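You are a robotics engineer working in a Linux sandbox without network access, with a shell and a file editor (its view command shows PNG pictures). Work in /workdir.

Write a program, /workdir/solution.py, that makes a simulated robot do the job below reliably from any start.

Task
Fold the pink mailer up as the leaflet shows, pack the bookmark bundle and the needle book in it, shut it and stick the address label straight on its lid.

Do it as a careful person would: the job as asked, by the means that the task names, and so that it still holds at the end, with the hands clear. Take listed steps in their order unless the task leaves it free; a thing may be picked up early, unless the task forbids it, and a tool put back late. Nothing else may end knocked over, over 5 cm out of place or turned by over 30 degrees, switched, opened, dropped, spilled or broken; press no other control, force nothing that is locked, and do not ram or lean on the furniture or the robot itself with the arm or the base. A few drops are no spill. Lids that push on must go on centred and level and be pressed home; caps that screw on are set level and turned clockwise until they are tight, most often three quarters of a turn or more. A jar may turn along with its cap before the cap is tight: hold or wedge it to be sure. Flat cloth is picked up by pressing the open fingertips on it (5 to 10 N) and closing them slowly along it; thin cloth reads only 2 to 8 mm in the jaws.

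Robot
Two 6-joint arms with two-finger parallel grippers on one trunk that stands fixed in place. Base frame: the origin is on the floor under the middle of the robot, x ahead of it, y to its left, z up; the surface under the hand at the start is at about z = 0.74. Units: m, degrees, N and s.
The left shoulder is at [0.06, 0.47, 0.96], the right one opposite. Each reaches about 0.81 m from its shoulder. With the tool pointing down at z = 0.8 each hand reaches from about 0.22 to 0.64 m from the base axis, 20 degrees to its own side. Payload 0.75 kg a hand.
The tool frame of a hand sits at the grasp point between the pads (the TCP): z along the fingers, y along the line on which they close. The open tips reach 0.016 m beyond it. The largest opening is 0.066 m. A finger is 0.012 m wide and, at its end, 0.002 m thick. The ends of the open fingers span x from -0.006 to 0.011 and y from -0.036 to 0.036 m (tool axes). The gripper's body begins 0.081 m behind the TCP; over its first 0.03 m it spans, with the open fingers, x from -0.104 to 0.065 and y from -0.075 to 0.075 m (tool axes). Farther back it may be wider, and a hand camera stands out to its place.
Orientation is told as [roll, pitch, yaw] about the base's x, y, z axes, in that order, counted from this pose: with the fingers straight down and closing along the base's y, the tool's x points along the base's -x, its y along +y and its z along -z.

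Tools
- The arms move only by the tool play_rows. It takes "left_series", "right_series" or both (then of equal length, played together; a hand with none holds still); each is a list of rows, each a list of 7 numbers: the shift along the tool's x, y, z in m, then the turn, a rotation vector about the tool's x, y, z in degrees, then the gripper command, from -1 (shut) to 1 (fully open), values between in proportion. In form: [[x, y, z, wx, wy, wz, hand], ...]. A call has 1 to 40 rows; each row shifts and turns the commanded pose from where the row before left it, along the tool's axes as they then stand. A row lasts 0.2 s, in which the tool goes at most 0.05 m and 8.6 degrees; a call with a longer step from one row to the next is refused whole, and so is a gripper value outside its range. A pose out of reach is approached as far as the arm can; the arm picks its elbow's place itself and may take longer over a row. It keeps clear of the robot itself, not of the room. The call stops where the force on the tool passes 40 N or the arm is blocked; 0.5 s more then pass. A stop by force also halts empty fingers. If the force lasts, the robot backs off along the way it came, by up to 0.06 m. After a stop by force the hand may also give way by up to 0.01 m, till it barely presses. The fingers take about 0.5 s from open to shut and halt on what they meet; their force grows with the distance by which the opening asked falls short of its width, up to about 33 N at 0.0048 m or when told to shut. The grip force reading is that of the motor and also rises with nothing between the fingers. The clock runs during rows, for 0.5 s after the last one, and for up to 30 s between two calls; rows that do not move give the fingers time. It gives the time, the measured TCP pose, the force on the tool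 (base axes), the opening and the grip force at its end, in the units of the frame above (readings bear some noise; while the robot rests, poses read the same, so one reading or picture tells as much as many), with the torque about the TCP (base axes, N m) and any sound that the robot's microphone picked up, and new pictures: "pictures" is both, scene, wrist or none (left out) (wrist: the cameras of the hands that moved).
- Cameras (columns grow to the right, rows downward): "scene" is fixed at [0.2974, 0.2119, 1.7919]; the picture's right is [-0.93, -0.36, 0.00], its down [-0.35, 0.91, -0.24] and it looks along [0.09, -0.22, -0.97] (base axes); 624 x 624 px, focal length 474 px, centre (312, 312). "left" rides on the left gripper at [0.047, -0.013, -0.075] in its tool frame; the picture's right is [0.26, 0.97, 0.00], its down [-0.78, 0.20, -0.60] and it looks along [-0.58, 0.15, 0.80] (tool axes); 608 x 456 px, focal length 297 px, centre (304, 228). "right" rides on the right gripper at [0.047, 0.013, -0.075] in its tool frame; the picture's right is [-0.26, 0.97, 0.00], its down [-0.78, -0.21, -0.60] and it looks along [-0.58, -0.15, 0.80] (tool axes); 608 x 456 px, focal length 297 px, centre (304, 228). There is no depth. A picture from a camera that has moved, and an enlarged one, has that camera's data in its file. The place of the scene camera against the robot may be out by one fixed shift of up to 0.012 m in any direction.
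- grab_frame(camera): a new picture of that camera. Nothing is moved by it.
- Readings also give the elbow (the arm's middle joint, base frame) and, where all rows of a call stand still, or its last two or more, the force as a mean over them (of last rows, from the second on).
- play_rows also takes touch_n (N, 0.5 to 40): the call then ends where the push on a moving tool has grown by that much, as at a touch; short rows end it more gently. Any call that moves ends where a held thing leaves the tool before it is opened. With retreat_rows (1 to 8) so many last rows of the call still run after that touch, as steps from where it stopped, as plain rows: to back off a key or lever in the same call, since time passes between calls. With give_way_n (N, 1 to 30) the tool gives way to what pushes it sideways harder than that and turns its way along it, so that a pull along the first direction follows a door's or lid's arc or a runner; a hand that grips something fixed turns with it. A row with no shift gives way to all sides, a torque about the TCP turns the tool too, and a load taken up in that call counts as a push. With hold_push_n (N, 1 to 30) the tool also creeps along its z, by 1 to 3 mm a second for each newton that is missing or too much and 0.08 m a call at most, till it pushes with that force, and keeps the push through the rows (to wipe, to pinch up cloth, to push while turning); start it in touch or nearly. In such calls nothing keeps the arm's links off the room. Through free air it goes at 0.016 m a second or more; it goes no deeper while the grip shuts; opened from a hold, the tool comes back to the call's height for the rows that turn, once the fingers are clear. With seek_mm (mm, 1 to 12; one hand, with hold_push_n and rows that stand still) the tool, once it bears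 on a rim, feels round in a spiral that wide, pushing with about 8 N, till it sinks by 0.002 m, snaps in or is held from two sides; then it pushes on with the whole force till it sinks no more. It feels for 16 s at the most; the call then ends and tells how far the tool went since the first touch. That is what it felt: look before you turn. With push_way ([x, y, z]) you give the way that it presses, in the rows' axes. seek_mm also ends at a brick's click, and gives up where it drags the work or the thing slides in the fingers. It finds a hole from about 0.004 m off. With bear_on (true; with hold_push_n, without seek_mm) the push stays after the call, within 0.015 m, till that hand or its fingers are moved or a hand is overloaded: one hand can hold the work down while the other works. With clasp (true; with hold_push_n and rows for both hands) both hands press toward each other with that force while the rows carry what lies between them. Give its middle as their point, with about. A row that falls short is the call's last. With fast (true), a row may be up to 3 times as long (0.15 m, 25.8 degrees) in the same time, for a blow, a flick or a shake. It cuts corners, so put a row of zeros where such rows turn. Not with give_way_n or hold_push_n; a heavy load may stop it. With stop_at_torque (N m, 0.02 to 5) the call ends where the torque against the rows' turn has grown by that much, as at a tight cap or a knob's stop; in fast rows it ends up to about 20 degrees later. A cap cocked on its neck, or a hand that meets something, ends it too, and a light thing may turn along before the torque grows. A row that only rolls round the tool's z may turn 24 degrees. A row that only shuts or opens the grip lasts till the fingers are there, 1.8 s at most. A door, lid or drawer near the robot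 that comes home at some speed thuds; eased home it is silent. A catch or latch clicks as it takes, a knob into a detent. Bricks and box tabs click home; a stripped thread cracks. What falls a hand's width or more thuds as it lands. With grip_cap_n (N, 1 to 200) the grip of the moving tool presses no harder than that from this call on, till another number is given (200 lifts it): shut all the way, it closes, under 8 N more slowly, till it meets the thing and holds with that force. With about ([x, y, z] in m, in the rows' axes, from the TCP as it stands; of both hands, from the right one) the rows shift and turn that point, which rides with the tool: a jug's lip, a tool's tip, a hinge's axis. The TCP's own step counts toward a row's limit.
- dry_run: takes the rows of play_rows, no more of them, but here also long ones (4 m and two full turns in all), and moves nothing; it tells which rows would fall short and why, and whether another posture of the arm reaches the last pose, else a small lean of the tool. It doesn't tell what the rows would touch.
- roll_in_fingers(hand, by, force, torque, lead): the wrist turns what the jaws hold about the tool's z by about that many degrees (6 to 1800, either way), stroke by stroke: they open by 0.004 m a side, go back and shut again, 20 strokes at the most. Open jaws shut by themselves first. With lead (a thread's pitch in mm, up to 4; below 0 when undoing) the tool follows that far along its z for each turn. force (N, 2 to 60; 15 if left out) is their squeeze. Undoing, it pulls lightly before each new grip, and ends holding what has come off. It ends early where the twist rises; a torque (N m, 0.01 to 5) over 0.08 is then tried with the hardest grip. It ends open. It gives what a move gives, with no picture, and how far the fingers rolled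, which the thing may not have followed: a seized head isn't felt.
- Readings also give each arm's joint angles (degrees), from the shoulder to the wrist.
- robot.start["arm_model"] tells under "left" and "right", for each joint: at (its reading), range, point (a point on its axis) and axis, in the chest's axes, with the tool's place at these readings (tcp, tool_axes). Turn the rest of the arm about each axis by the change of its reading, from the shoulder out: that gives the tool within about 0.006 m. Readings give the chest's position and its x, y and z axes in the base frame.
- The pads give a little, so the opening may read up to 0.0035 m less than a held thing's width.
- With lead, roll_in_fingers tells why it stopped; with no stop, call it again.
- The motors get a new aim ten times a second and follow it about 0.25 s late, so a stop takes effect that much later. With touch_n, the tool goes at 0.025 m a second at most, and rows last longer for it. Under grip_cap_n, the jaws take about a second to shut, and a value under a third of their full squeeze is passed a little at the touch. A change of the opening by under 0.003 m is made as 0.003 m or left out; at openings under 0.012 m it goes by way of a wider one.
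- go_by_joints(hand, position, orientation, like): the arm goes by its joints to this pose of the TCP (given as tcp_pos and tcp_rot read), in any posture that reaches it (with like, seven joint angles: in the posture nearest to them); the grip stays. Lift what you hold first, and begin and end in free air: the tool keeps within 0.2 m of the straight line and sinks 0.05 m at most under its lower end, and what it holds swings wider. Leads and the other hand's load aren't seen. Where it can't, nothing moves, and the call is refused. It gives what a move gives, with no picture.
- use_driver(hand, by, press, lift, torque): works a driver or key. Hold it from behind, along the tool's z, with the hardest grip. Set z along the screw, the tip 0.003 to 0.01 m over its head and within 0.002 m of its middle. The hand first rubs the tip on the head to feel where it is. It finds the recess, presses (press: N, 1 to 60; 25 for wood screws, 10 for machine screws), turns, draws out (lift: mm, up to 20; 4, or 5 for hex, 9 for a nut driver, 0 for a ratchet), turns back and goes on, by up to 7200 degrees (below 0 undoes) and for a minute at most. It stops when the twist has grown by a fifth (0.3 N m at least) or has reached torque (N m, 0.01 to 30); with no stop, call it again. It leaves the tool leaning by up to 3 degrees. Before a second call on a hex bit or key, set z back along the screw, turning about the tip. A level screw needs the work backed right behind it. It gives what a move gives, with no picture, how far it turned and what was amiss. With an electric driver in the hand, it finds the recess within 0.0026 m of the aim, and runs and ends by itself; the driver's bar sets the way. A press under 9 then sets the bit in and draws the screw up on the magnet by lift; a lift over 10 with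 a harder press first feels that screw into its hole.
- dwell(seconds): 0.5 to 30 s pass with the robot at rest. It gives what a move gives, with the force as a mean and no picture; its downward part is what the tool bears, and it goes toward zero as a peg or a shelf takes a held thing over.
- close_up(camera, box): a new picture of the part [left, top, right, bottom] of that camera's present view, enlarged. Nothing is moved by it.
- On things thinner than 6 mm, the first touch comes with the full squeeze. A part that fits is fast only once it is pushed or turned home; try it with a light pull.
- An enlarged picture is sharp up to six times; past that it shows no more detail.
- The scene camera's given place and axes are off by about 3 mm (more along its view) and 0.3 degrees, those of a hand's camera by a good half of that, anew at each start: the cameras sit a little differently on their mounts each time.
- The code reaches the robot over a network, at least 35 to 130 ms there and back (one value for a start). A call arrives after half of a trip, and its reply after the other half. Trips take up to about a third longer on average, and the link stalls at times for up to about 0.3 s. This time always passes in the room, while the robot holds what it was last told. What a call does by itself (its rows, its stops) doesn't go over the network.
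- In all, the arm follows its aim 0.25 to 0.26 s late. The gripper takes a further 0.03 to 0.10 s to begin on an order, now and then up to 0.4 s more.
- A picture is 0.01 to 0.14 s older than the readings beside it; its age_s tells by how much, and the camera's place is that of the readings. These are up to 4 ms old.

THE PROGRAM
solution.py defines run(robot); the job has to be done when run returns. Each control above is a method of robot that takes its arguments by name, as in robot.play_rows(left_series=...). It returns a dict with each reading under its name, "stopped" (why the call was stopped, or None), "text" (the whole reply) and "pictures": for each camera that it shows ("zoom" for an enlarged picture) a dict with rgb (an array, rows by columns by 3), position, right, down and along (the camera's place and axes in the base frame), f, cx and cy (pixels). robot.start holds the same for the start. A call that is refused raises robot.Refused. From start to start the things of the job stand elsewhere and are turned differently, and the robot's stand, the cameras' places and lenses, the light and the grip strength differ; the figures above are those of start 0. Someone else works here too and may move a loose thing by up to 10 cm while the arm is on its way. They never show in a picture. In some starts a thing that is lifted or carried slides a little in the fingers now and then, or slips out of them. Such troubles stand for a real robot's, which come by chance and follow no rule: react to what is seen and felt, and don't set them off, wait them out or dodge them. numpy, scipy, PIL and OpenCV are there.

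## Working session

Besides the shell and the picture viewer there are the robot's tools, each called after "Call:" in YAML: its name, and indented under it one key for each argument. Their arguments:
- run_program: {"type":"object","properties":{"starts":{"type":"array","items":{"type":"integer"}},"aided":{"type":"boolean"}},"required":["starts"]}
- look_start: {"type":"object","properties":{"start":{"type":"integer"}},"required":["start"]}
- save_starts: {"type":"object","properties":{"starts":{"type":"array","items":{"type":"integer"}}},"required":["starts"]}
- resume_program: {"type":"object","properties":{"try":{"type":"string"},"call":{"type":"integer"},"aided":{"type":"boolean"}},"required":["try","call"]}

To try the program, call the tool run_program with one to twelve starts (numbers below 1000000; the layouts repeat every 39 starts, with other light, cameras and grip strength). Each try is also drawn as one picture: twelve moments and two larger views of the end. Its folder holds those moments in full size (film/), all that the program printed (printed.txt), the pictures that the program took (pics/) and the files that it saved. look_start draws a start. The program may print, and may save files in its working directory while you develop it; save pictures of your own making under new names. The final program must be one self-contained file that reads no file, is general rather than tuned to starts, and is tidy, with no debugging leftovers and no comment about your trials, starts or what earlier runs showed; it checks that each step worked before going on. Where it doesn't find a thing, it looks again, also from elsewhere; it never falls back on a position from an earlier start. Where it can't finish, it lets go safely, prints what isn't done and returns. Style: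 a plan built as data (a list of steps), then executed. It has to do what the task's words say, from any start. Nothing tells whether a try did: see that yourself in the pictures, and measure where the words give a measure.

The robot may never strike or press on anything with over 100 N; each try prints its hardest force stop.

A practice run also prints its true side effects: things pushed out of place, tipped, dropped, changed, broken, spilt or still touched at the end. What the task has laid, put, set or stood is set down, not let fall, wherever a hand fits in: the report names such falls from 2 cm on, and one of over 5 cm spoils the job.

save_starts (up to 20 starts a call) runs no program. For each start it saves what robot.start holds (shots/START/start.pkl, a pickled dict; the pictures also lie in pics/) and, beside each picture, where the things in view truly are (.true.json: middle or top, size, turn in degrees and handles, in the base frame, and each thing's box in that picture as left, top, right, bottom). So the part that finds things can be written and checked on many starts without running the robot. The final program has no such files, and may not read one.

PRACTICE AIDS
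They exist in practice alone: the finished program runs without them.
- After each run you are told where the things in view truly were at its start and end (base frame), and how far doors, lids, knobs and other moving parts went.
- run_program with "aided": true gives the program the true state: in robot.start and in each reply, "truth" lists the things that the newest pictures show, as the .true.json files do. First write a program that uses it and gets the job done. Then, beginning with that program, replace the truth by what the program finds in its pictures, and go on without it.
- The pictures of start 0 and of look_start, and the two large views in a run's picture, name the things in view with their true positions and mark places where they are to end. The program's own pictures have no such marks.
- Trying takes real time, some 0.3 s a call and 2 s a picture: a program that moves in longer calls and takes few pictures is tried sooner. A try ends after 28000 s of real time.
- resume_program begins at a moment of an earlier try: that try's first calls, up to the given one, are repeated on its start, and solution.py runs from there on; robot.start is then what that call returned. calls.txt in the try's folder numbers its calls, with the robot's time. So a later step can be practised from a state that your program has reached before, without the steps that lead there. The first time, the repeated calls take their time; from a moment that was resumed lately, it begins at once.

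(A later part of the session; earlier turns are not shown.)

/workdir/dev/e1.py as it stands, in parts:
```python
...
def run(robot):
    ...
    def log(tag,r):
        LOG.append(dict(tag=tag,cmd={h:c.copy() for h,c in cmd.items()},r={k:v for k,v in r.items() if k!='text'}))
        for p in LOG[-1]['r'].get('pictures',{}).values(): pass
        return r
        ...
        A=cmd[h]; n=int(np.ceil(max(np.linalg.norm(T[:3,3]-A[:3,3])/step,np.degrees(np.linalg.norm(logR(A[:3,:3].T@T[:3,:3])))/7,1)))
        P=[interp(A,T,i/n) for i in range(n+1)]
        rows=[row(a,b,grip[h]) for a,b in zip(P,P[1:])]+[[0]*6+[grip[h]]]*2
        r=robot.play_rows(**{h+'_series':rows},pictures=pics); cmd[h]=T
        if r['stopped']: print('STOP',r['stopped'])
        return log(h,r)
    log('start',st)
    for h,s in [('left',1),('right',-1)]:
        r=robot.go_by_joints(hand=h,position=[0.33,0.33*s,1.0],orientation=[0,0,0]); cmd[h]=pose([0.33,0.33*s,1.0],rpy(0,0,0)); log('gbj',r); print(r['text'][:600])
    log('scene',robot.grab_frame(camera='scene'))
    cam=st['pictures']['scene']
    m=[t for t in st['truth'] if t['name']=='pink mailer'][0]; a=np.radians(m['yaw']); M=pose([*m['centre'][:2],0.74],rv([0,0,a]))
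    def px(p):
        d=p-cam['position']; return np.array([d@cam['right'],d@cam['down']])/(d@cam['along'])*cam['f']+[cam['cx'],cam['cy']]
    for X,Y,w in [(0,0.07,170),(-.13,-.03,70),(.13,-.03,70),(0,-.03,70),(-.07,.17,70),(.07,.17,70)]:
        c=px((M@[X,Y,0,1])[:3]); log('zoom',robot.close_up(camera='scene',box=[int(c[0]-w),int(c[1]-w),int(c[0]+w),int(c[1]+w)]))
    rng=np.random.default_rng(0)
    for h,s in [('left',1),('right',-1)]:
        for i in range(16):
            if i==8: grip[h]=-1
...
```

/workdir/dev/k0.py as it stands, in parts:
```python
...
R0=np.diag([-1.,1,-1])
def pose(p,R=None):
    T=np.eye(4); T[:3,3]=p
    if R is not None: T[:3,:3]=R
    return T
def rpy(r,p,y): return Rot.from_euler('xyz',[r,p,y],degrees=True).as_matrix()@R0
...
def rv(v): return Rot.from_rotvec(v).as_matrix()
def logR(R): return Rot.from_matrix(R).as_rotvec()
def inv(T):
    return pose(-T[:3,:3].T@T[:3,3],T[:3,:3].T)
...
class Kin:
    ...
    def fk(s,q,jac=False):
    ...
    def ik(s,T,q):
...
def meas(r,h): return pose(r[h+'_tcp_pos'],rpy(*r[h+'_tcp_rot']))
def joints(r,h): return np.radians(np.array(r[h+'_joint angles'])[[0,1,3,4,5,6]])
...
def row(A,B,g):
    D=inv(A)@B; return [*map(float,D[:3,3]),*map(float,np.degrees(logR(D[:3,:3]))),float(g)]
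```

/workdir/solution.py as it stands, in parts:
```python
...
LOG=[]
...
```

View /workdir/tmp/a.png

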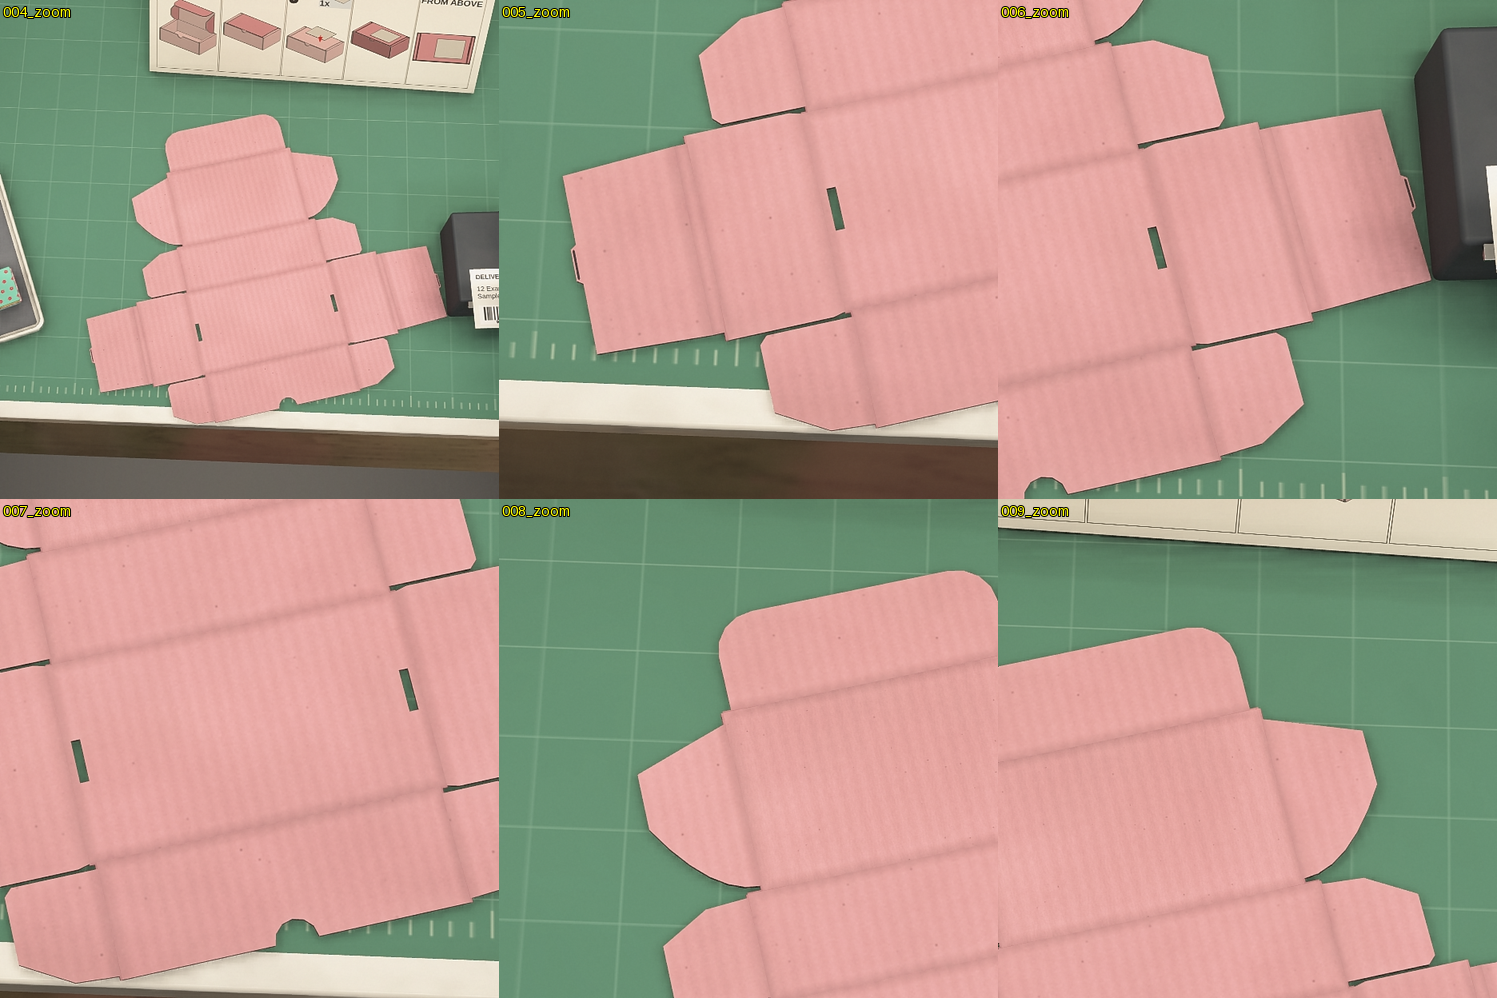

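View /workdir/tmp/b.png

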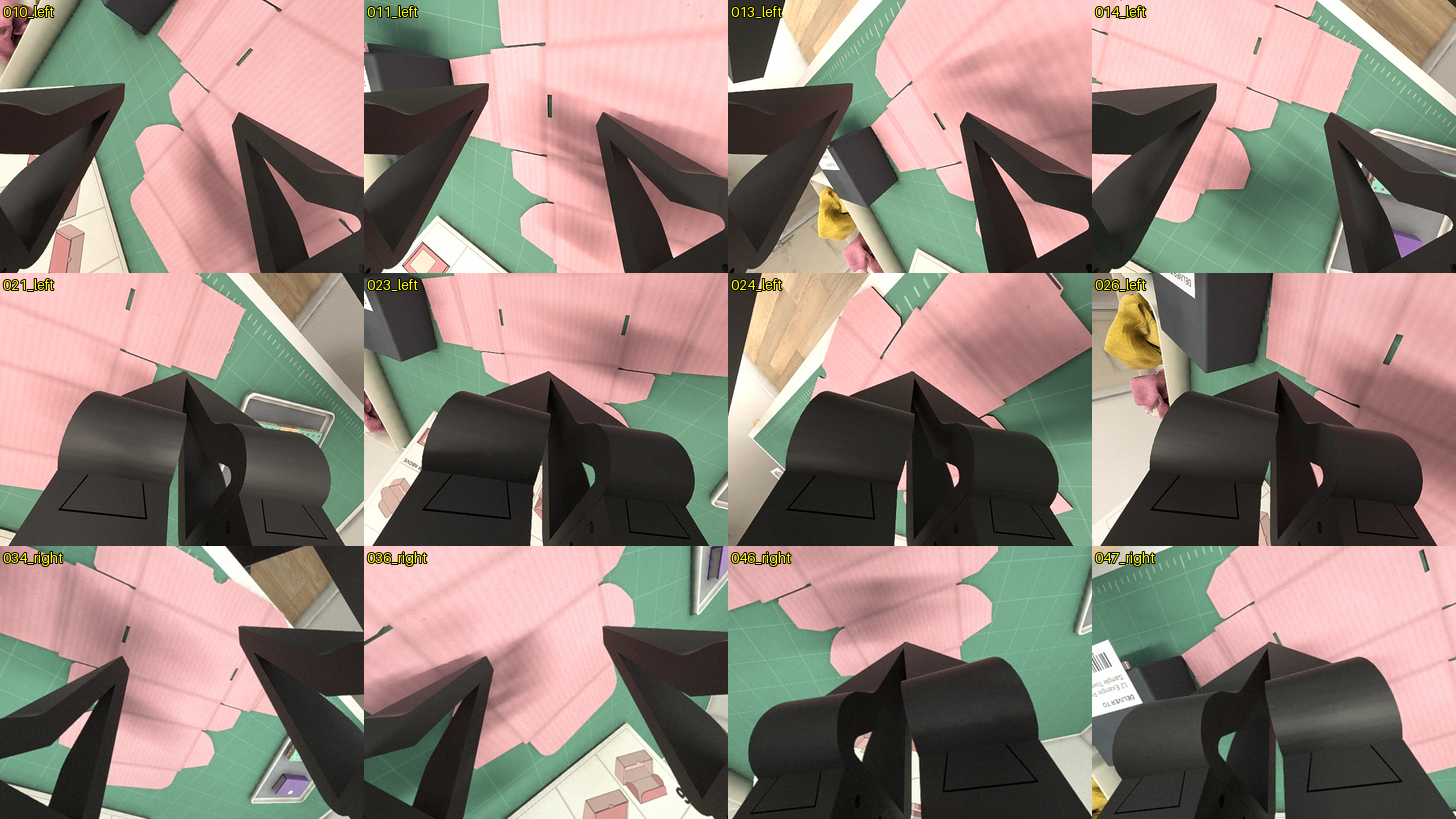

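```bash
cd /workdir; cat > tmp/ortho.py <<'E'
import sys; sys.path.insert(0,'dev')
from k0 import *
import cv2
L=pickle.load(open('runs/006_start14/log.pkl','rb'))
Z=[l['r']['pictures']['zoom'] for l in L if l['tag']=='zoom']
t={x['name']:x for x in L[0]['r']['truth']}
print(t['pink mailer'])
def ortho(cam,M,xs,ys,z=0.0026):
    X,Y=np.meshgrid(xs,ys); P=np.stack([X,Y,0*X+z,0*X+1],-1)@M.T
    d=P[...,:3]-cam['position']; w=d@cam['along']
    u=d@cam['right']/w*cam['f']+cam['cx']-.5; v=d@cam['down']/w*cam['f']+cam['cy']-.5
    im=cv2.remap(cam['rgb'],u.astype('f4'),v.astype('f4'),cv2.INTER_CUBIC)
    return im,(u>2)&(v>2)&(u<621)&(v<621)
def mosaic(M,xs,ys):
    out,_=ortho(Z[0],M,xs,ys)
    for c in Z[1:]:
        im,m=ortho(c,M,xs,ys); out[m]=im[m]
    return out
def pink(im):
    im=im.astype('f4'); return np.clip((im[...,0]-im[...,1]+20)/70,0,1)
xs=np.arange(-230,230.01,0.25)/1000; ys=np.arange(275,-125.01,-0.25)/1000
from scipy.optimize import minimize
def Mof(p): return pose([0.363,-0.047,0.74],rv([0,0,np.radians(-75)]))@pose([p[0]/1000,p[1]/1000,0],rv([0,0,np.radians(p[2]/3)]))
def cost(p):
    a=pink(mosaic(Mof([p[0],0,p[1]]),xs[::4],ys[::4])); return np.abs(a-a[:,::-1]).sum()
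r=minimize(cost,[0,0],method='Nelder-Mead',options=dict(initial_simplex=[[0,0],[3,0],[0,2]],xatol=.02,fatol=1)); print(r.x)
a=pink(mosaic(Mof([r.x[0],0,r.x[1]]),xs,ys))
sub=(1-a)[(np.abs(ys)<.03)][:,(np.abs(np.abs(xs)-.083)<.006)]; yy=ys[np.abs(ys)<.03]; dy=(sub.sum(1)*yy).sum()/sub.sum()*1000; print(dy)
im=mosaic(Mof([r.x[0],dy,r.x[1]]),xs,ys)
np.save('tmp/ortho.npy',im)
im=im[:,920:].copy()
for x in range(0,231,10):
    cv2.line(im,(x*4,0),(x*4,1600),(0,0,255) if x%50==0 else (120,120,255),1); cv2.putText(im,str(x),(x*4+1,12),0,.4,(255,255,255))
for y in range(-120,271,10):
    cv2.line(im,(0,(275-y)*4),(1000,(275-y)*4),(0,0,255) if y%50==0 else (120,120,255),1); cv2.putText(im,str(y),(885,(275-y)*4-2),0,.4,(255,255,255))
cv2.imwrite('tmp/a.png',im[...,::-1])
m=(a>0.5).astype('u1')
a=pink(np.load('tmp/ortho.npy')); a=(a+a[:,::-1])/2
cs,_=cv2.findContours((a>.5).astype('u1'),cv2.RETR_LIST,cv2.CHAIN_APPROX_NONE)
for c in cs:
    if len(c)>100:
        p=cv2.approxPolyDP(c,1.6,True)[:,0]; p=np.c_[p[:,0]/4-230,275-p[:,1]/4]; print([tuple(x) for x in p.tolist() if x[0]>=0])
E
python3 tmp/ortho.py
```

```text
{'name': 'pink mailer', 'centre': [0.363, -0.047, 0.741], 'size': [0.181, 0.103, 0.003], 'yaw': -75.0, 'tilt': 0, 'foot_top_z': [0.74, 0.743]}
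[-0.0292 -0.1996]
-18.42364417255037
[(82.75, 10.75), (86.0, 10.75), (86.5, 10.25), (86.75, -9.5), (86.0, -10.75), (82.5, -10.75), (82.0, -10.0), (82.0, 9.75)]
[]
[(0.5, -99.5), (5.5, -101.0), (9.5, -105.0), (11.25, -110.5), (87.75, -110.75), (89.25, -108.5), (109.0, -107.25), (111.25, -106.5), (135.0, -92.5), (135.0, -59.0), (131.0, -54.75), (89.0, -54.75), (88.5, -54.25), (89.0, -52.5), (91.75, -51.75), (96.0, -53.0), (150.0, -53.25), (151.0, -52.5), (151.0, -49.5), (152.5, -48.75), (213.5, -45.75), (214.0, -45.0), (213.75, -12.25), (214.0, -10.25), (216.75, -8.0), (216.75, 8.0), (213.75, 10.75), (213.5, 45.75), (151.5, 48.75), (150.75, 52.5), (150.0, 53.0), (96.75, 53.25), (91.75, 51.75), (88.5, 52.75), (88.25, 53.75), (89.5, 54.75), (129.75, 54.5), (131.25, 55.0), (135.0, 59.25), (135.0, 91.25), (134.25, 93.0), (110.0, 107.0), (89.25, 108.25), (86.75, 111.25), (81.25, 111.25), (80.5, 111.75), (80.5, 112.75), (81.5, 113.5), (86.75, 114.0), (95.0, 117.25), (103.0, 122.5), (113.0, 132.0), (121.0, 142.0), (129.5, 155.5), (129.5, 185.25), (128.75, 186.25), (80.75, 203.5), (80.5, 209.25), (79.25, 210.5), (75.5, 210.75), (75.0, 211.25), (75.0, 241.25), (73.25, 249.25), (68.25, 256.5), (61.25, 261.0), (53.0, 262.75)]
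```

View /workdir/tmp/a.png

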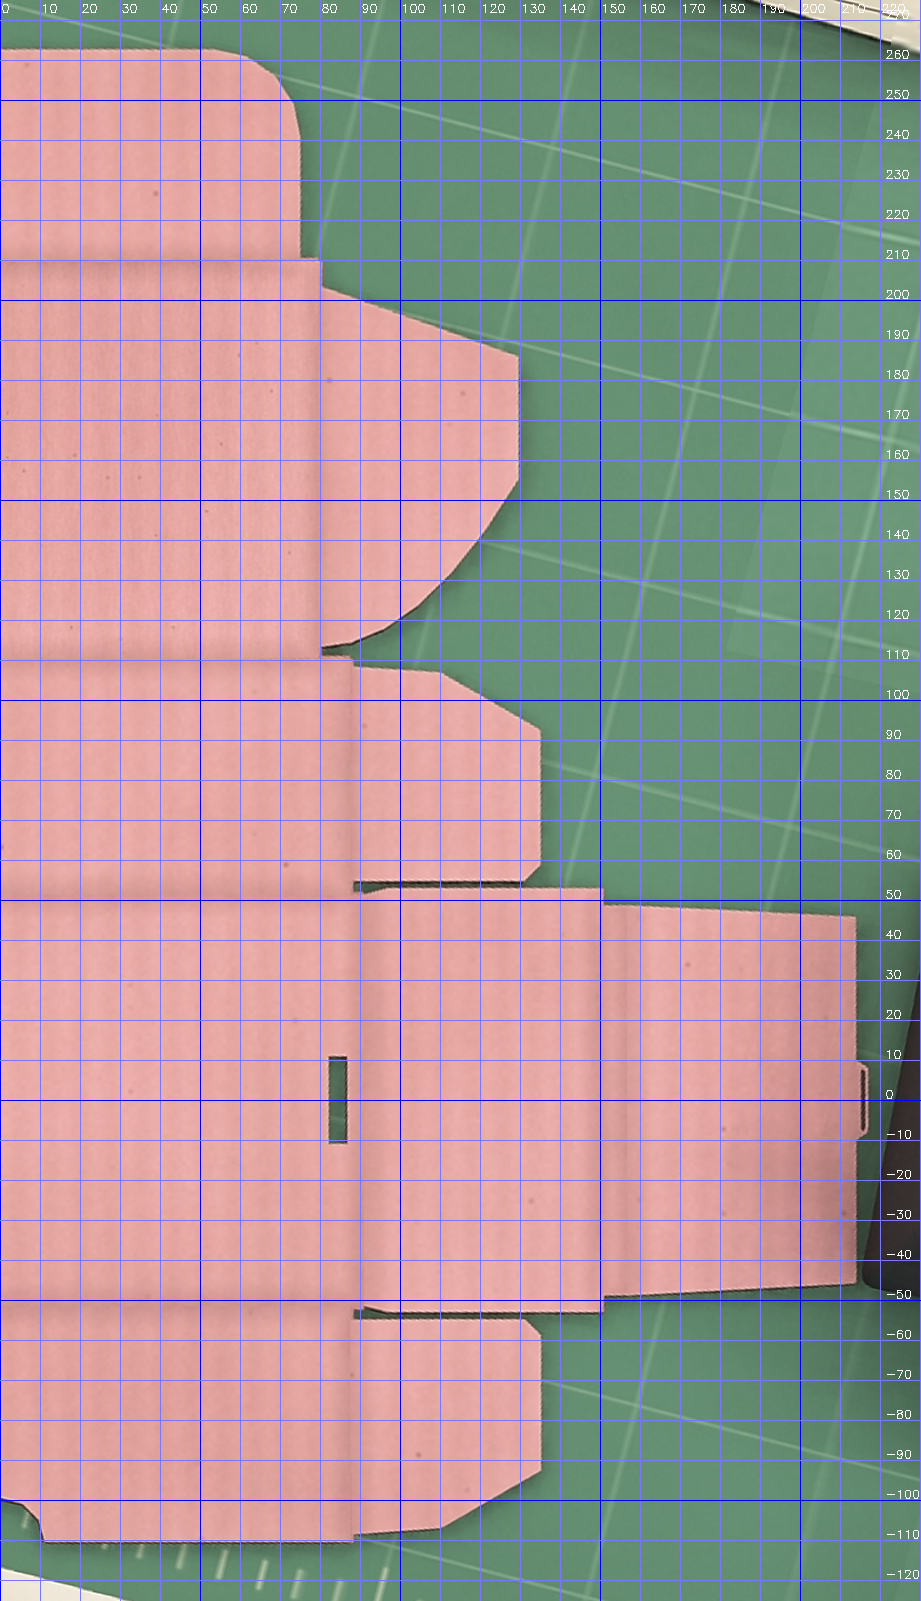

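```bash
cd /workdir; cat > dev/v0.py <<'E'
import cv2
from scipy.spatial import cKDTree
from scipy.ndimage import map_coordinates
HALF=[(0,-99.3),(5.5,-100.8),(9.5,-104.8),(11,-110.3),(88,-110.3),(88,-108.2),(109.5,-106.7),(134.6,-92.3),(134.6,-58.8),(130.5,-54.5),(130.5,-53),(150.3,-53),(150.3,-48.7),(213.3,-45.6),(213.3,-10),(216.2,-8),(216.2,8),(213.3,10),(213.3,45.6),(150.3,48.7),(150.3,53),(130.5,53),(130.5,54.5),(134.6,58.8),(134.6,92.3),(109.5,106.7),(88,108.2),(88,110.8),(86.5,113.7),(94.7,117),(102.7,122.2),(112.7,131.6),(120.6,141.6),(129.1,155),(129.1,185.5),(80,203),(80,210),(74.8,210),(74.8,241),(73,248.8),(68.2,255.8),(61.2,260.3),(53,262)]
OUT=np.array(HALF+[(-x,y) for x,y in HALF[::-1]][:-1])/1000
SLOT=np.array([(82,-10.7),(82,10.7),(86.3,10.7),(86.3,-10.7)])/1000
def camT(c): return pose(c['position'],ortho(np.c_[c['right'],c['down'],c['along']]))
def proj(c,T,P):
    d=(P-T[:3,3])@T[:3,:3]; return d[...,:2]/np.maximum(d[...,2:],1e-3)*c['f']+[c['cx']-.5,c['cy']-.5]
def samples(poly,step=0.001):
    P=[];D=[]
    for a,b in zip(poly,np.roll(poly,-1,0)):
        l=np.linalg.norm(b-a); n=max(1,int(l/step)); t=(np.arange(n)+.5)/n
        P.append(a+np.outer(t,b-a)); D.append(np.tile((b-a)/l,(n,1)))
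    return np.vstack(P),np.vstack(D)
def edge_points(rgb):
    im=cv2.GaussianBlur(rgb.astype('f4'),(0,0),1.0); F=im[...,0]-im[...,1]; S=im.sum(2)+30; H=F/S
    gx=cv2.Sobel(F,cv2.CV_32F,1,0)/8; gy=cv2.Sobel(F,cv2.CV_32F,0,1)/8; g=np.hypot(gx,gy)
    v,u=np.nonzero(g>6); n=-np.c_[gx[v,u],gy[v,u]]/g[v,u][:,None]; p=np.c_[u,v].astype(float)
    at=lambda I,q: map_coordinates(I,[q[:,1],q[:,0]],order=1,mode='nearest')
    a,b,c=at(g,p-n),g[v,u],at(g,p+n); k=(b>=a)&(b>c)
    p=p+n*(0.5*(a-c)/np.minimum(a-2*b+c,-1e-6))[:,None]
    k&=(at(H,p-3*n)>0.04)&(at(H,p+3.5*n)<-0.04)&(at(S,p-3*n)>250)
    return p[k],n[k]
def fit_flat(c,T,M,z=0.0026):
    p,n=edge_points(c['rgb'])
    P,D=zip(*[samples(x) for x in (OUT,SLOT,(SLOT*[-1,1])[::-1])]); P=np.vstack(P);D=np.vstack(D)
    P=np.c_[P,0*P[:,0]+z]@M[:3,:3].T+M[:3,3]; D=np.c_[D,0*D[:,0]]@M[:3,:3].T
    T0=T; x=np.zeros(6); mk=lambda x:T0@pose(x[:3],rv(x[3:]))
    for s in [25,25,20,15,10,8,6,4,3,2,1.5,1,1,.7,.7,.7]:
        T=mk(x); u=proj(c,T,P); t=proj(c,T,P+1e-4*D)-u; t/=np.linalg.norm(t,axis=1)[:,None]+1e-12; N=np.c_[-t[:,1],t[:,0]]
        W=3*s+4
        d,j=cKDTree(np.c_[u,N*W]).query(np.c_[p,n*W])
        res=lambda x:((proj(c,mk(x),P[j])-p)*N[j]).sum(1)
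        r=res(x); w=1/(1+(r/s)**2)**2*(d<4*s+3)
        J=np.stack([(res(x+1e-6*e)-r)/1e-6 for e in np.eye(6)],1)
        pr=np.diag(1/np.array([.01]*3+[.07]*3)**2)*(5*s)**2
        x=x-np.linalg.solve(J.T@(w[:,None]*J)+pr,J.T@(w*r)+pr@x)
    cov=np.linalg.inv(J.T@(w[:,None]*J)+1e-3*np.eye(6))*1.0
    return mk(x),w.mean(),len(p),np.sqrt((w*r*r).sum()/w.sum()),cov,(u,p)
E
cat > tmp/cal.py <<'E'
import sys; exec(open('dev/k0.py').read()); exec(open('dev/v0.py').read())
def mailer_truth(tr):
    G={'back wall':(0,51.45),'front wall':(0,-51.45),'left back ear':(-87.35,81.75),'left front ear':(-87.35,-81.75),'right back ear':(87.35,81.75),'right front ear':(87.35,-81.75),'left inner wall':(-156.6,0),'right inner wall':(156.6,0),'left wall top':(-149.8,0),'right wall top':(149.8,0),'left outer wall':(-90.8,0),'right outer wall':(90.8,0),'lid':(0,110.5),'left lid wing':(-79.5,158.8),'right lid wing':(79.5,158.8),'tuck flap':(0,209.9)}
    t={x['name']:x for x in tr}; A=[(0,0)];B=[t['pink mailer']['centre'][:2]]
    for k,v in G.items():
        if 'pink mailer '+k in t: A.append(v);B.append(t['pink mailer '+k]['pivot'][:2])
    A=np.array(A)@[1,1j]/1000;B=np.array(B)@[1,1j]; z=np.sum((B-B.mean())*np.conj(A-A.mean())); z/=abs(z); o=B.mean()-z*A.mean()
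    return pose([o.real,o.imag,.74],rv([0,0,np.angle(z)]))
if __name__=='__main__':
  for run in sys.argv[1:]:
    L=pickle.load(open(run+'/log.pkl','rb'))
    M=mailer_truth(sum([l['r']['truth'] for l in L],[])); print(M[:3,3],np.degrees(np.arctan2(M[1,0],M[0,0])))
    out=[]
    for l in L:
        h=l['tag']
        if h in('left','right') and l['r']['pictures']:
            c=l['r']['pictures'][h]; T0=camT(c); T,w,n,rms,cov,_=fit_flat(c,T0,M)
            Tm=meas(l['r'],h); Tt=T@inv(T0)@Tm
            q=joints(l['r'],h)
            print(h,f'{w:.2f} {n:4d} {rms:.2f}','dp',np.round((Tt[:3,3]-Tm[:3,3])*1000,1),'dr',np.round(np.degrees(logR(Tt[:3,:3]@Tm[:3,:3].T)),1),'tool',np.round(np.degrees(logR(Tm[:3,:3].T@Tt[:3,:3])),1),np.round(np.degrees(q)),np.round(np.sqrt(np.diag(cov))[:3].max()*1000,1))
            out.append(dict(h=h,Tm=Tm,Tt=Tt,Tc0=T0,Tc=T,cov=cov,q=q,w=w,r={k:v for k,v in l['r'].items() if k not in('pictures','truth')},cmd=l['cmd'][h]))
    pickle.dump((L[0]['r']['arm_model'],out),open(run+'/cal.pkl','wb'))
E
python3 tmp/cal.py runs/006_start14
```

```text
[ 0.3625 -0.0469  0.74  ] -75.2376463182369
left 0.89  690 0.16 dp [-0.1  0.3  3.4] dr [-0.5 -2.8 -1.8] tool [ 0.9 -0.1  3.2] [47. 45. 69. 48. 38. 54.] 0.6
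left 0.77  660 0.23 dp [-2.2 -1.4  2.7] dr [-1.  -1.7 -2.7] tool [ 0.4 -0.2  3.3] [54. 63. 38. 28. 65. 44.] 0.5
left 0.85  527 0.19 dp [-1.2 -0.   1.4] dr [-2.1 -2.3 -2.1] tool [ 0.3 -1.2  3.6] [51. 56. 52. 40. 65. -5.] 0.9
left 0.75  931 0.22 dp [-2.7 -4.6  1.7] dr [-2.3 -1.2 -3. ] tool [ 0.8 -0.1  3.9] [37. 45. 57. 26. 92. 59.] 0.7
left 0.77  906 0.22 dp [-3.4 -2.   1.3] dr [ 0.3 -1.4 -2.9] tool [0.6 0.3 3.2] [ 66.  27. 100. -16.  22. 101.] 0.2
left 0.75  761 0.21 dp [-1.5 -0.4  1.4] dr [-1.8 -1.3 -2.9] tool [ 0.5 -1.   3.5] [56. 46. 69. 24. 60.  0.] 0.2
left 0.79  466 0.19 dp [-1.4 -0.3  1.5] dr [-2.4 -2.5 -2. ] tool [ 0.1 -1.3  3.8] [ 39.  53.  48.  43.  80. -23.] 1.1
left 0.78  919 0.22 dp [-0.2 -1.5  3.5] dr [-0.9 -2.3 -2.4] tool [ 0.7 -0.4  3.3] [34. 31. 82. 38. 56. 23.] 0.4
left 0.71  655 0.21 dp [-3.2 -4.6  0.7] dr [-2.2 -0.3 -3.3] tool [0.8 0.1 3.9] [42. 44. 60. 15. 93. 67.] 0.9
left 0.78  655 0.23 dp [-3.6 -1.6  1. ] dr [-0.7 -1.3 -3.3] tool [ 1.  -0.1  3.5] [56. 30. 77.  7. 55. 55.] 0.7
left 0.59  851 0.30 dp [ 0.1 -0.4  1. ] dr [-2.  -1.7 -2.4] tool [ 0.3 -1.4  3.3] [ 45.  31.  98.  33.  53. -25.] 0.2
left 0.90  411 0.15 dp [-1.4  0.1  2.9] dr [-0.1 -2.2 -2.3] tool [ 0.5 -0.   3.1] [56. 60. 44. 25. 38. 50.] 1.1
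left 0.79  803 0.21 dp [-2.3 -0.7  1.7] dr [-1.2 -1.7 -3.1] tool [ 0.6 -0.8  3.6] [44. 49. 55. 20. 66.  8.] 0.3
left 0.88  483 0.16 dp [-1.1 -2.   1.7] dr [-1.1 -1.6 -2.9] tool [ 0.2 -0.6  3.4] [59. 39. 64. 23. 61. -7.] 1.8
left 0.79  509 0.23 dp [-0.2  0.4  1.2] dr [-0.1 -2.5 -2.2] tool [-0.  -1.1  3.2] [ 51.  30. 107.  45.  22.  -6.] 0.2
left 0.73  728 0.23 dp [-1.2 -2.6  2.3] dr [-1.  -1.6 -2.9] tool [ 0.9 -0.   3.3] [ 57.  14. 106.  22.  43.  56.] 0.3
right 0.76 1023 0.23 dp [-0.3  3.7  0.5] dr [ 0.1 -0.1 -1.4] tool [-0.1 -0.5  1.3] [ 45.  35.  72.  13.  85. -13.] 0.2
right 0.80  714 0.14 dp [-0.4  4.   0.9] dr [ 0.3  0.8 -0.9] tool [-0.4  0.1  1.2] [34. 46. 74. 42. 51.  4.] 0.4
right 0.66  910 0.30 dp [-1.   2.4 -0.6] dr [-0.1  0.1 -1.2] tool [-0.5 -0.1  1.1] [25. 45. 65. 29. 84. 42.] 0.4
right 0.77 1056 0.23 dp [-0.6  3.7  2.2] dr [ 0.7 -0.1 -1.7] tool [-0.8  0.4  1.6] [57. 49. 49.  2. 87. 86.] 0.2
right 0.71 1090 0.25 dp [-0.8  3.1 -1.4] dr [-0.8  0.2 -1. ] tool [ 0.2 -0.1  1.3] [ 29.  39.  68.  36.  99. -22.] 0.2
right 0.71  767 0.24 dp [-0.2  3.1 -0.5] dr [-0.5  0.2 -1.2] tool [ 0.1 -0.1  1.3] [ 30.  32.  78.  27.  83. -32.] 0.4
right 0.80  981 0.22 dp [-0.3  5.8  2.1] dr [ 0.6 -0.2 -1.4] tool [-0.7 -0.2  1.4] [58. 34. 81. -0. 75. 40.] 0.2
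right 0.72  860 0.25 dp [-1.8  4.4  0.7] dr [-0.9 -0.4 -1.2] tool [ 0.6 -0.2  1.5] [ 33.  54.  58.  20.  93. -28.] 0.1
right 0.82  681 0.20 dp [-0.6  4.1  2. ] dr [ 0.6  0.1 -1.6] tool [-0.4 -0.2  1.7] [48. 41. 56.  2. 72. 34.] 0.7
right 0.75  533 0.24 dp [0.4 3.6 0.2] dr [ 0.1 -0.1 -1.4] tool [-0.5 -0.   1.3] [42. 43. 60. 11. 94. 40.] 0.4
right 0.76  675 0.22 dp [0.2 5.1 1.8] dr [ 0.4  0.6 -1.1] tool [-0.5  0.1  1.2] [ 41.  28. 104.  35.  40.   9.] 0.2
right 0.69  836 0.27 dp [0.8 6.4 2.2] dr [ 0.6  0.3 -1.5] tool [-0.3 -0.2  1.6] [ 46.  13. 113.  -6.  42. -16.] 0.3
right 0.63  942 0.25 dp [-0.4  4.7  1.3] dr [ 0.2  0.5 -1.2] tool [-0.1 -0.3  1.3] [ 35.  31.  96.  34.  46. -40.] 0.2
right 0.82  662 0.20 dp [-1.1  5.8  2.1] dr [ 0.6 -0.3 -1.7] tool [-0.1 -0.4  1.7] [48. 35. 73. -8. 69. 18.] 0.4
right 0.41  325 0.27 dp [-0.9  2.7  2.1] dr [ 1.7  0.8 -1.1] tool [-1.6  0.1  1.4] [58. 31. 87. 33. 32. 38.] 1.8
right 0.75 1003 0.23 dp [-0.2  5.1  1.5] dr [ 1.1 -0.3 -1.3] tool [-0.8  0.1  1.5] [ 49.  29.  88. -17.  58.  84.] 0.4
```

```bash
cd /workdir; cat > tmp/cal2.py <<'E'
import sys; exec(open('dev/k0.py').read())
from scipy.optimize import least_squares
for run in sys.argv[1:]:
  am,out=pickle.load(open(run+'/cal.pkl','rb'))
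  for h in ['left','right']:
    K=Kin(am[h],0); O=[o for o in out if o['h']==h and o['w']>.5]
    A=[];B=[]
    for o in O:
        F=K.fk(o['q']); o['q2'],_=K.ik(o['Tm'],o['q']); o['qc'],_=K.ik(o['cmd'],o['q'])
        _,J=K.fk(o['q2'],True); o['J']=J
        o['tau']=-J.T@np.r_[o['r'][h+'_contact_force'],o['r'][h+'_ft_torque']]
        A.append(o['qc']-o['q2']);B.append(o['tau'])
    A=np.array(A);B=np.array(B)
    print(h,'fk err deg',np.degrees(np.std([o['q2']-o['q'] for o in O],0)),np.degrees(np.mean([o['q2']-o['q'] for o in O],0)))
    print('cmd-meas deg\n',np.round(np.degrees(A).T,2)); print('tau\n',np.round(B.T,2))
    for i in range(6): print(np.polyfit(A[:,i],B[:,i],1),end=' ')
    print()
    def feats(o,mode):
        q=o['q2']; T=o['Tm']; J=o['J']
        g=J[2]  # lever of a mass at the tcp
        s=np.sign(o['qc']-q)
        Fm=[np.eye(6)]
        if 'g' in mode:
            W=(T@[0,0,-.15,1])[:3]; gl=J[2]+np.cross(J[3:].T,W-T[:3,3])[:,2]; Fm.append(np.diag(gl)[:,1:5])
        if 's' in mode: Fm.append(np.diag(s))
        return np.hstack(Fm)
    for mode in ['','g','s','gs']:
        n=feats(O[0],mode).shape[1]
        def err(x,o):
            dq=feats(o,mode)@x[6:]
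            T=K.fk(o['q2']+dq)@inv(o['Tm'])@o['Tc0']@pose(x[:3],rv(x[3:6])); D=inv(T)@o['Tc']; return np.r_[D[:3,3],logR(D[:3,:3])]
        def res(x):
            r=[np.linalg.cholesky(np.linalg.inv(o['cov']+np.diag([3e-4]*3+[1e-3]*3)**2)).T@err(x,o) for o in O]
            return np.r_[np.concatenate(r),x[:3]/.002,x[3:6]/.003,x[6:]/.05]
        s=least_squares(res,np.zeros(6+n)); E=np.array([err(s.x,o) for o in O])
        print(mode,'cost %.0f'%s.cost,'cam',np.round(s.x[:3]*1000,1),np.round(np.degrees(s.x[3:6]),2),'q',np.round(np.degrees(s.x[6:]),2),'rms',np.round(E.std(0)[:3]*1000,2),np.round(np.degrees(E.std(0)[3:]),2))
E
python3 tmp/cal2.py runs/006_start14
```

```text
left fk err deg [0.0345 0.0361 0.0738 0.0536 0.0696 0.0701] [ 0.0022 -0.0003 -0.0359 -0.0341  0.0141  0.0224]
cmd-meas deg
 [[-0.15  0.   -0.24  0.02 -0.13 -0.12  0.21 -0.15 -0.1   0.06 -0.3  -0.11 -0.07 -0.24  0.31  0.26]
 [-0.59  0.12 -2.22 -2.04 -1.39 -0.33 -0.33 -1.82 -0.56 -1.71 -0.31 -0.14 -2.03 -2.15 -1.59 -1.76]
 [-0.9  -2.12 -0.2  -0.63 -0.04 -1.04 -1.2  -0.49 -0.5  -0.59  0.1  -1.89 -0.36 -0.05  0.01 -0.72]
 [ 0.14  0.12  0.52  0.08 -0.25 -0.18  0.33 -0.02  0.11 -0.09  0.43 -0.47 -0.03  0.32  0.19  0.03]
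 [ 0.1   0.66  0.16  0.25 -0.48  0.31  0.35  0.08  0.05 -0.01  0.02  0.33 -0.11 -0.65 -0.6   0.18]
 [ 0.38  0.17 -0.43  0.23 -0.15  0.05  0.22 -0.09 -0.01 -0.29 -0.53  0.53 -0.27 -0.5   0.05  0.22]]
tau
 [[-1.6  -1.33  2.37 -0.05  0.19 -0.68 -2.74  0.95 -0.72  0.89 -0.57 -1.4   1.6   0.32  0.42  0.54]
 [ 0.78 -1.72 -0.34 -2.44 -0.48 -1.12 -1.23 -1.3  -1.36  0.13  1.41  0.04 -1.24 -0.89 -1.09 -3.14]
 [-2.31 -4.13  3.59 -0.86  2.17 -3.92 -3.82  1.95 -4.02  4.15  0.64 -2.88  2.37  2.34  2.53 -1.84]
 [ 0.3   0.14 -0.03  0.19 -0.01  0.38  0.63 -0.26  0.15 -0.06 -0.16 -0.1   0.11 -0.28 -0.14  0.3 ]
 [-2.15 -3.79  4.2   0.76  1.   -2.55 -3.58  1.91 -2.79  2.89  0.04 -2.8   3.03  2.24  1.13  0.2 ]
 [ 0.11 -0.06  0.07  0.01 -0.12 -0.05  0.02 -0.05  0.02 -0.06  0.07 -0.07 -0.05 -0.06  0.09 -0.08]]
[-65.3302  -0.1666] [22.9546 -0.4023] [192.2794   1.9769] [0.1431 0.0716] [-232.3012    0.1473] [-0.1439 -0.0125] 
 cost 110 cam [ 0.8 -1.7 -2.1] [-0.18  0.06  0.05] q [-0.02 -0.12  0.25  0.83 -0.85 -3.98] rms [0.66 1.15 0.5 ] [0.19 0.17 0.11]
g cost 95 cam [ 0.6 -1.9 -1.7] [-0.16  0.06  0.06] q [-0.05 -0.31 -0.13  0.89 -0.89 -4.03 -0.13 -1.84 -3.07 -0.35] rms [0.66 1.13 0.55] [0.18 0.16 0.1 ]
s cost 96 cam [ 0.6 -1.8 -2.1] [-0.15  0.05  0.05] q [-0.04 -0.14  0.29  0.83 -0.9  -4.01  0.01  0.04 -0.06 -0.01  0.01 -0.02] rms [0.69 1.11 0.54] [0.19 0.16 0.11]
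gs cost 92 cam [ 0.5 -1.9 -1.8] [-0.15  0.05  0.05] q [-0.04 -0.2  -0.18  0.88 -0.91 -4.03  0.03 -2.06 -3.06 -0.94  0.01  0.03  0.   -0.    0.02 -0.01] rms [0.68 1.11 0.56] [0.18 0.15 0.1 ]
right fk err deg [0.0396 0.0422 0.0524 0.042  0.0512 0.0533] [-0.0106 -0.0088  0.0283  0.0024 -0.0228 -0.0084]
cmd-meas deg
 [[-0.13 -0.11 -0.06 -0.08  0.06  0.08 -0.3  -0.04 -0.17 -0.01 -0.25 -0.06  0.04 -0.14  0.04]
 [-0.1  -0.3  -1.74 -0.12 -0.06 -1.89 -0.27 -0.08 -1.98 -0.41 -1.81 -1.44 -0.3  -0.52 -0.04]
 [-1.22 -0.33 -0.83 -1.6  -1.27 -0.02 -0.62 -1.23 -0.67  0.19  0.06 -0.33 -0.78 -0.54 -1.09]
 [ 0.22  0.17  0.22 -0.14  0.45  0.32  0.01  0.39  0.09  0.08  0.58  0.07  0.46  0.25 -0.34]
 [ 0.54 -0.05  0.18  0.61  0.57 -0.36  0.07  0.45 -0.18  0.06 -0.37  0.08  0.25  0.08  0.3 ]
 [-0.23  0.22 -0.13  0.18 -0.27 -0.22 -0.08 -0.45 -0.15 -0.06 -0.52 -0.58 -0.22 -0.36  0.42]]
tau
 [[-0.14 -0.18  0.14 -0.36 -1.92  1.54  0.1  -0.86  0.13  0.05  0.69  0.13 -1.04  0.4   0.79]
 [-1.05  1.62 -3.01 -1.7  -0.16 -0.18 -0.75 -1.09 -2.85  1.65 -1.05 -0.36 -0.11 -0.96 -0.52]
 [-3.8   0.67 -1.39 -4.47 -3.13  4.02 -3.83 -3.91 -1.18  1.    2.99  3.25 -3.02 -3.75 -2.79]
 [ 0.53 -0.12  0.5  -0.17  0.5  -0.43 -0.11  0.44 -0.01  0.   -0.21  0.01  0.46 -0.22 -0.2 ]
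 [-2.41 -0.33  0.56 -3.54 -2.46  3.14 -2.39 -2.92  0.19  0.09  1.9   1.9  -1.75 -2.44 -1.61]
 [ 0.01  0.1  -0.01 -0.03 -0.03 -0.01 -0.02 -0.03 -0.01 -0.01  0.07 -0.07  0.08 -0.02 -0.08]]
[-79.9124  -0.1417] [39.9373 -0.1869] [259.0163   1.8155] [28.5792 -0.0291] [-305.4509   -0.007 ] [-0.4653 -0.0062] 
 cost 220 cam [0.  0.2 1. ] [0.28 0.05 0.04] q [ 0.42 -0.03 -0.38 -0.02 -0.24  1.9 ] rms [1.24 1.03 0.59] [0.15 0.18 0.09]
g cost 199 cam [0.1 0.  1.4] [0.25 0.08 0.06] q [ 0.4  -0.3  -0.18  0.05 -0.13  1.89 -0.44  0.76 -8.07 -4.5 ] rms [1.21 0.99 0.57] [0.16 0.18 0.07]
s cost 212 cam [0.1 0.2 1.1] [0.25 0.06 0.04] q [ 0.41 -0.02 -0.37  0.02 -0.19  1.9   0.    0.02 -0.02 -0.05 -0.06  0.  ] rms [1.25 0.99 0.6 ] [0.15 0.17 0.1 ]
gs cost 194 cam [0.2 0.  1.5] [0.23 0.07 0.05] q [ 0.39 -0.14 -0.08  0.08 -0.1   1.88 -0.42  1.14 -8.02 -2.95  0.    0.14 -0.02 -0.02 -0.05  0.01] rms [1.21 0.95 0.59] [0.16 0.18 0.08]
```

```bash
cd /workdir; cat > dev/e2.py <<'E'
def run(robot):
    st=robot.start; H=['left','right']; LOG=[]
    kin={h:Kin(st['arm_model'][h],0) for h in H}
    cmd={h:meas(st,h) for h in H}; q={h:kin[h].ik(cmd[h],joints(st,h))[0] for h in H}
    rng=np.random.default_rng(1)
    def goq(Q,n,hold):
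        ser={}; path={}
        for h in H:
            qs=[q[h]+(Q[h]-q[h])*i/n for i in range(1,n+1)]+[Q[h]]*hold
            P=[cmd[h]]+[kin[h].fk(x) for x in qs]; ser[h+'_series']=[row(a,b,1) for a,b in zip(P,P[1:])]; cmd[h]=P[-1]; q[h]=Q[h]; path[h]=np.array(qs)
        r=robot.play_rows(**ser)
        if r['stopped']: print(r['stopped'])
        LOG.append(dict(path=path,ser=ser,r={k:v for k,v in r.items() if k not in('text','truth','pictures')}))
    for y,x,z,tilt,yaw in [(.13,.32,.86,25,0),(.25,.3,.85,0,0),(.14,.4,.85,50,50)]:
        C={h:kin[h].ik(pose([x,s*y,z],rpy(0,0,-s*yaw)@R0@(rpy(-s*tilt,0,0) if yaw==0 else rpy(0,-tilt,0))),q[h])[0] for h,s in zip(H,(1,-1))}
        print({h:np.degrees(C[h]) for h in H})
        goq(C,20,0)
        for i in range(45):
            amp=[2.5,1.0,0.4][i%3]
            Q={h:(C[h] if i%3==0 else q[h])+np.radians(rng.uniform(-amp,amp,6)) for h in H}
            goq(Q,int(rng.integers(2,6)),int(rng.choice([0,0,2,6])))
    pickle.dump((st['arm_model'],{k:v for k,v in st.items() if k not in('pictures','truth')},LOG),open('log.pkl','wb'))
E
cat dev/k0.py dev/e2.py > solution.py
```

```text
(no output)
```

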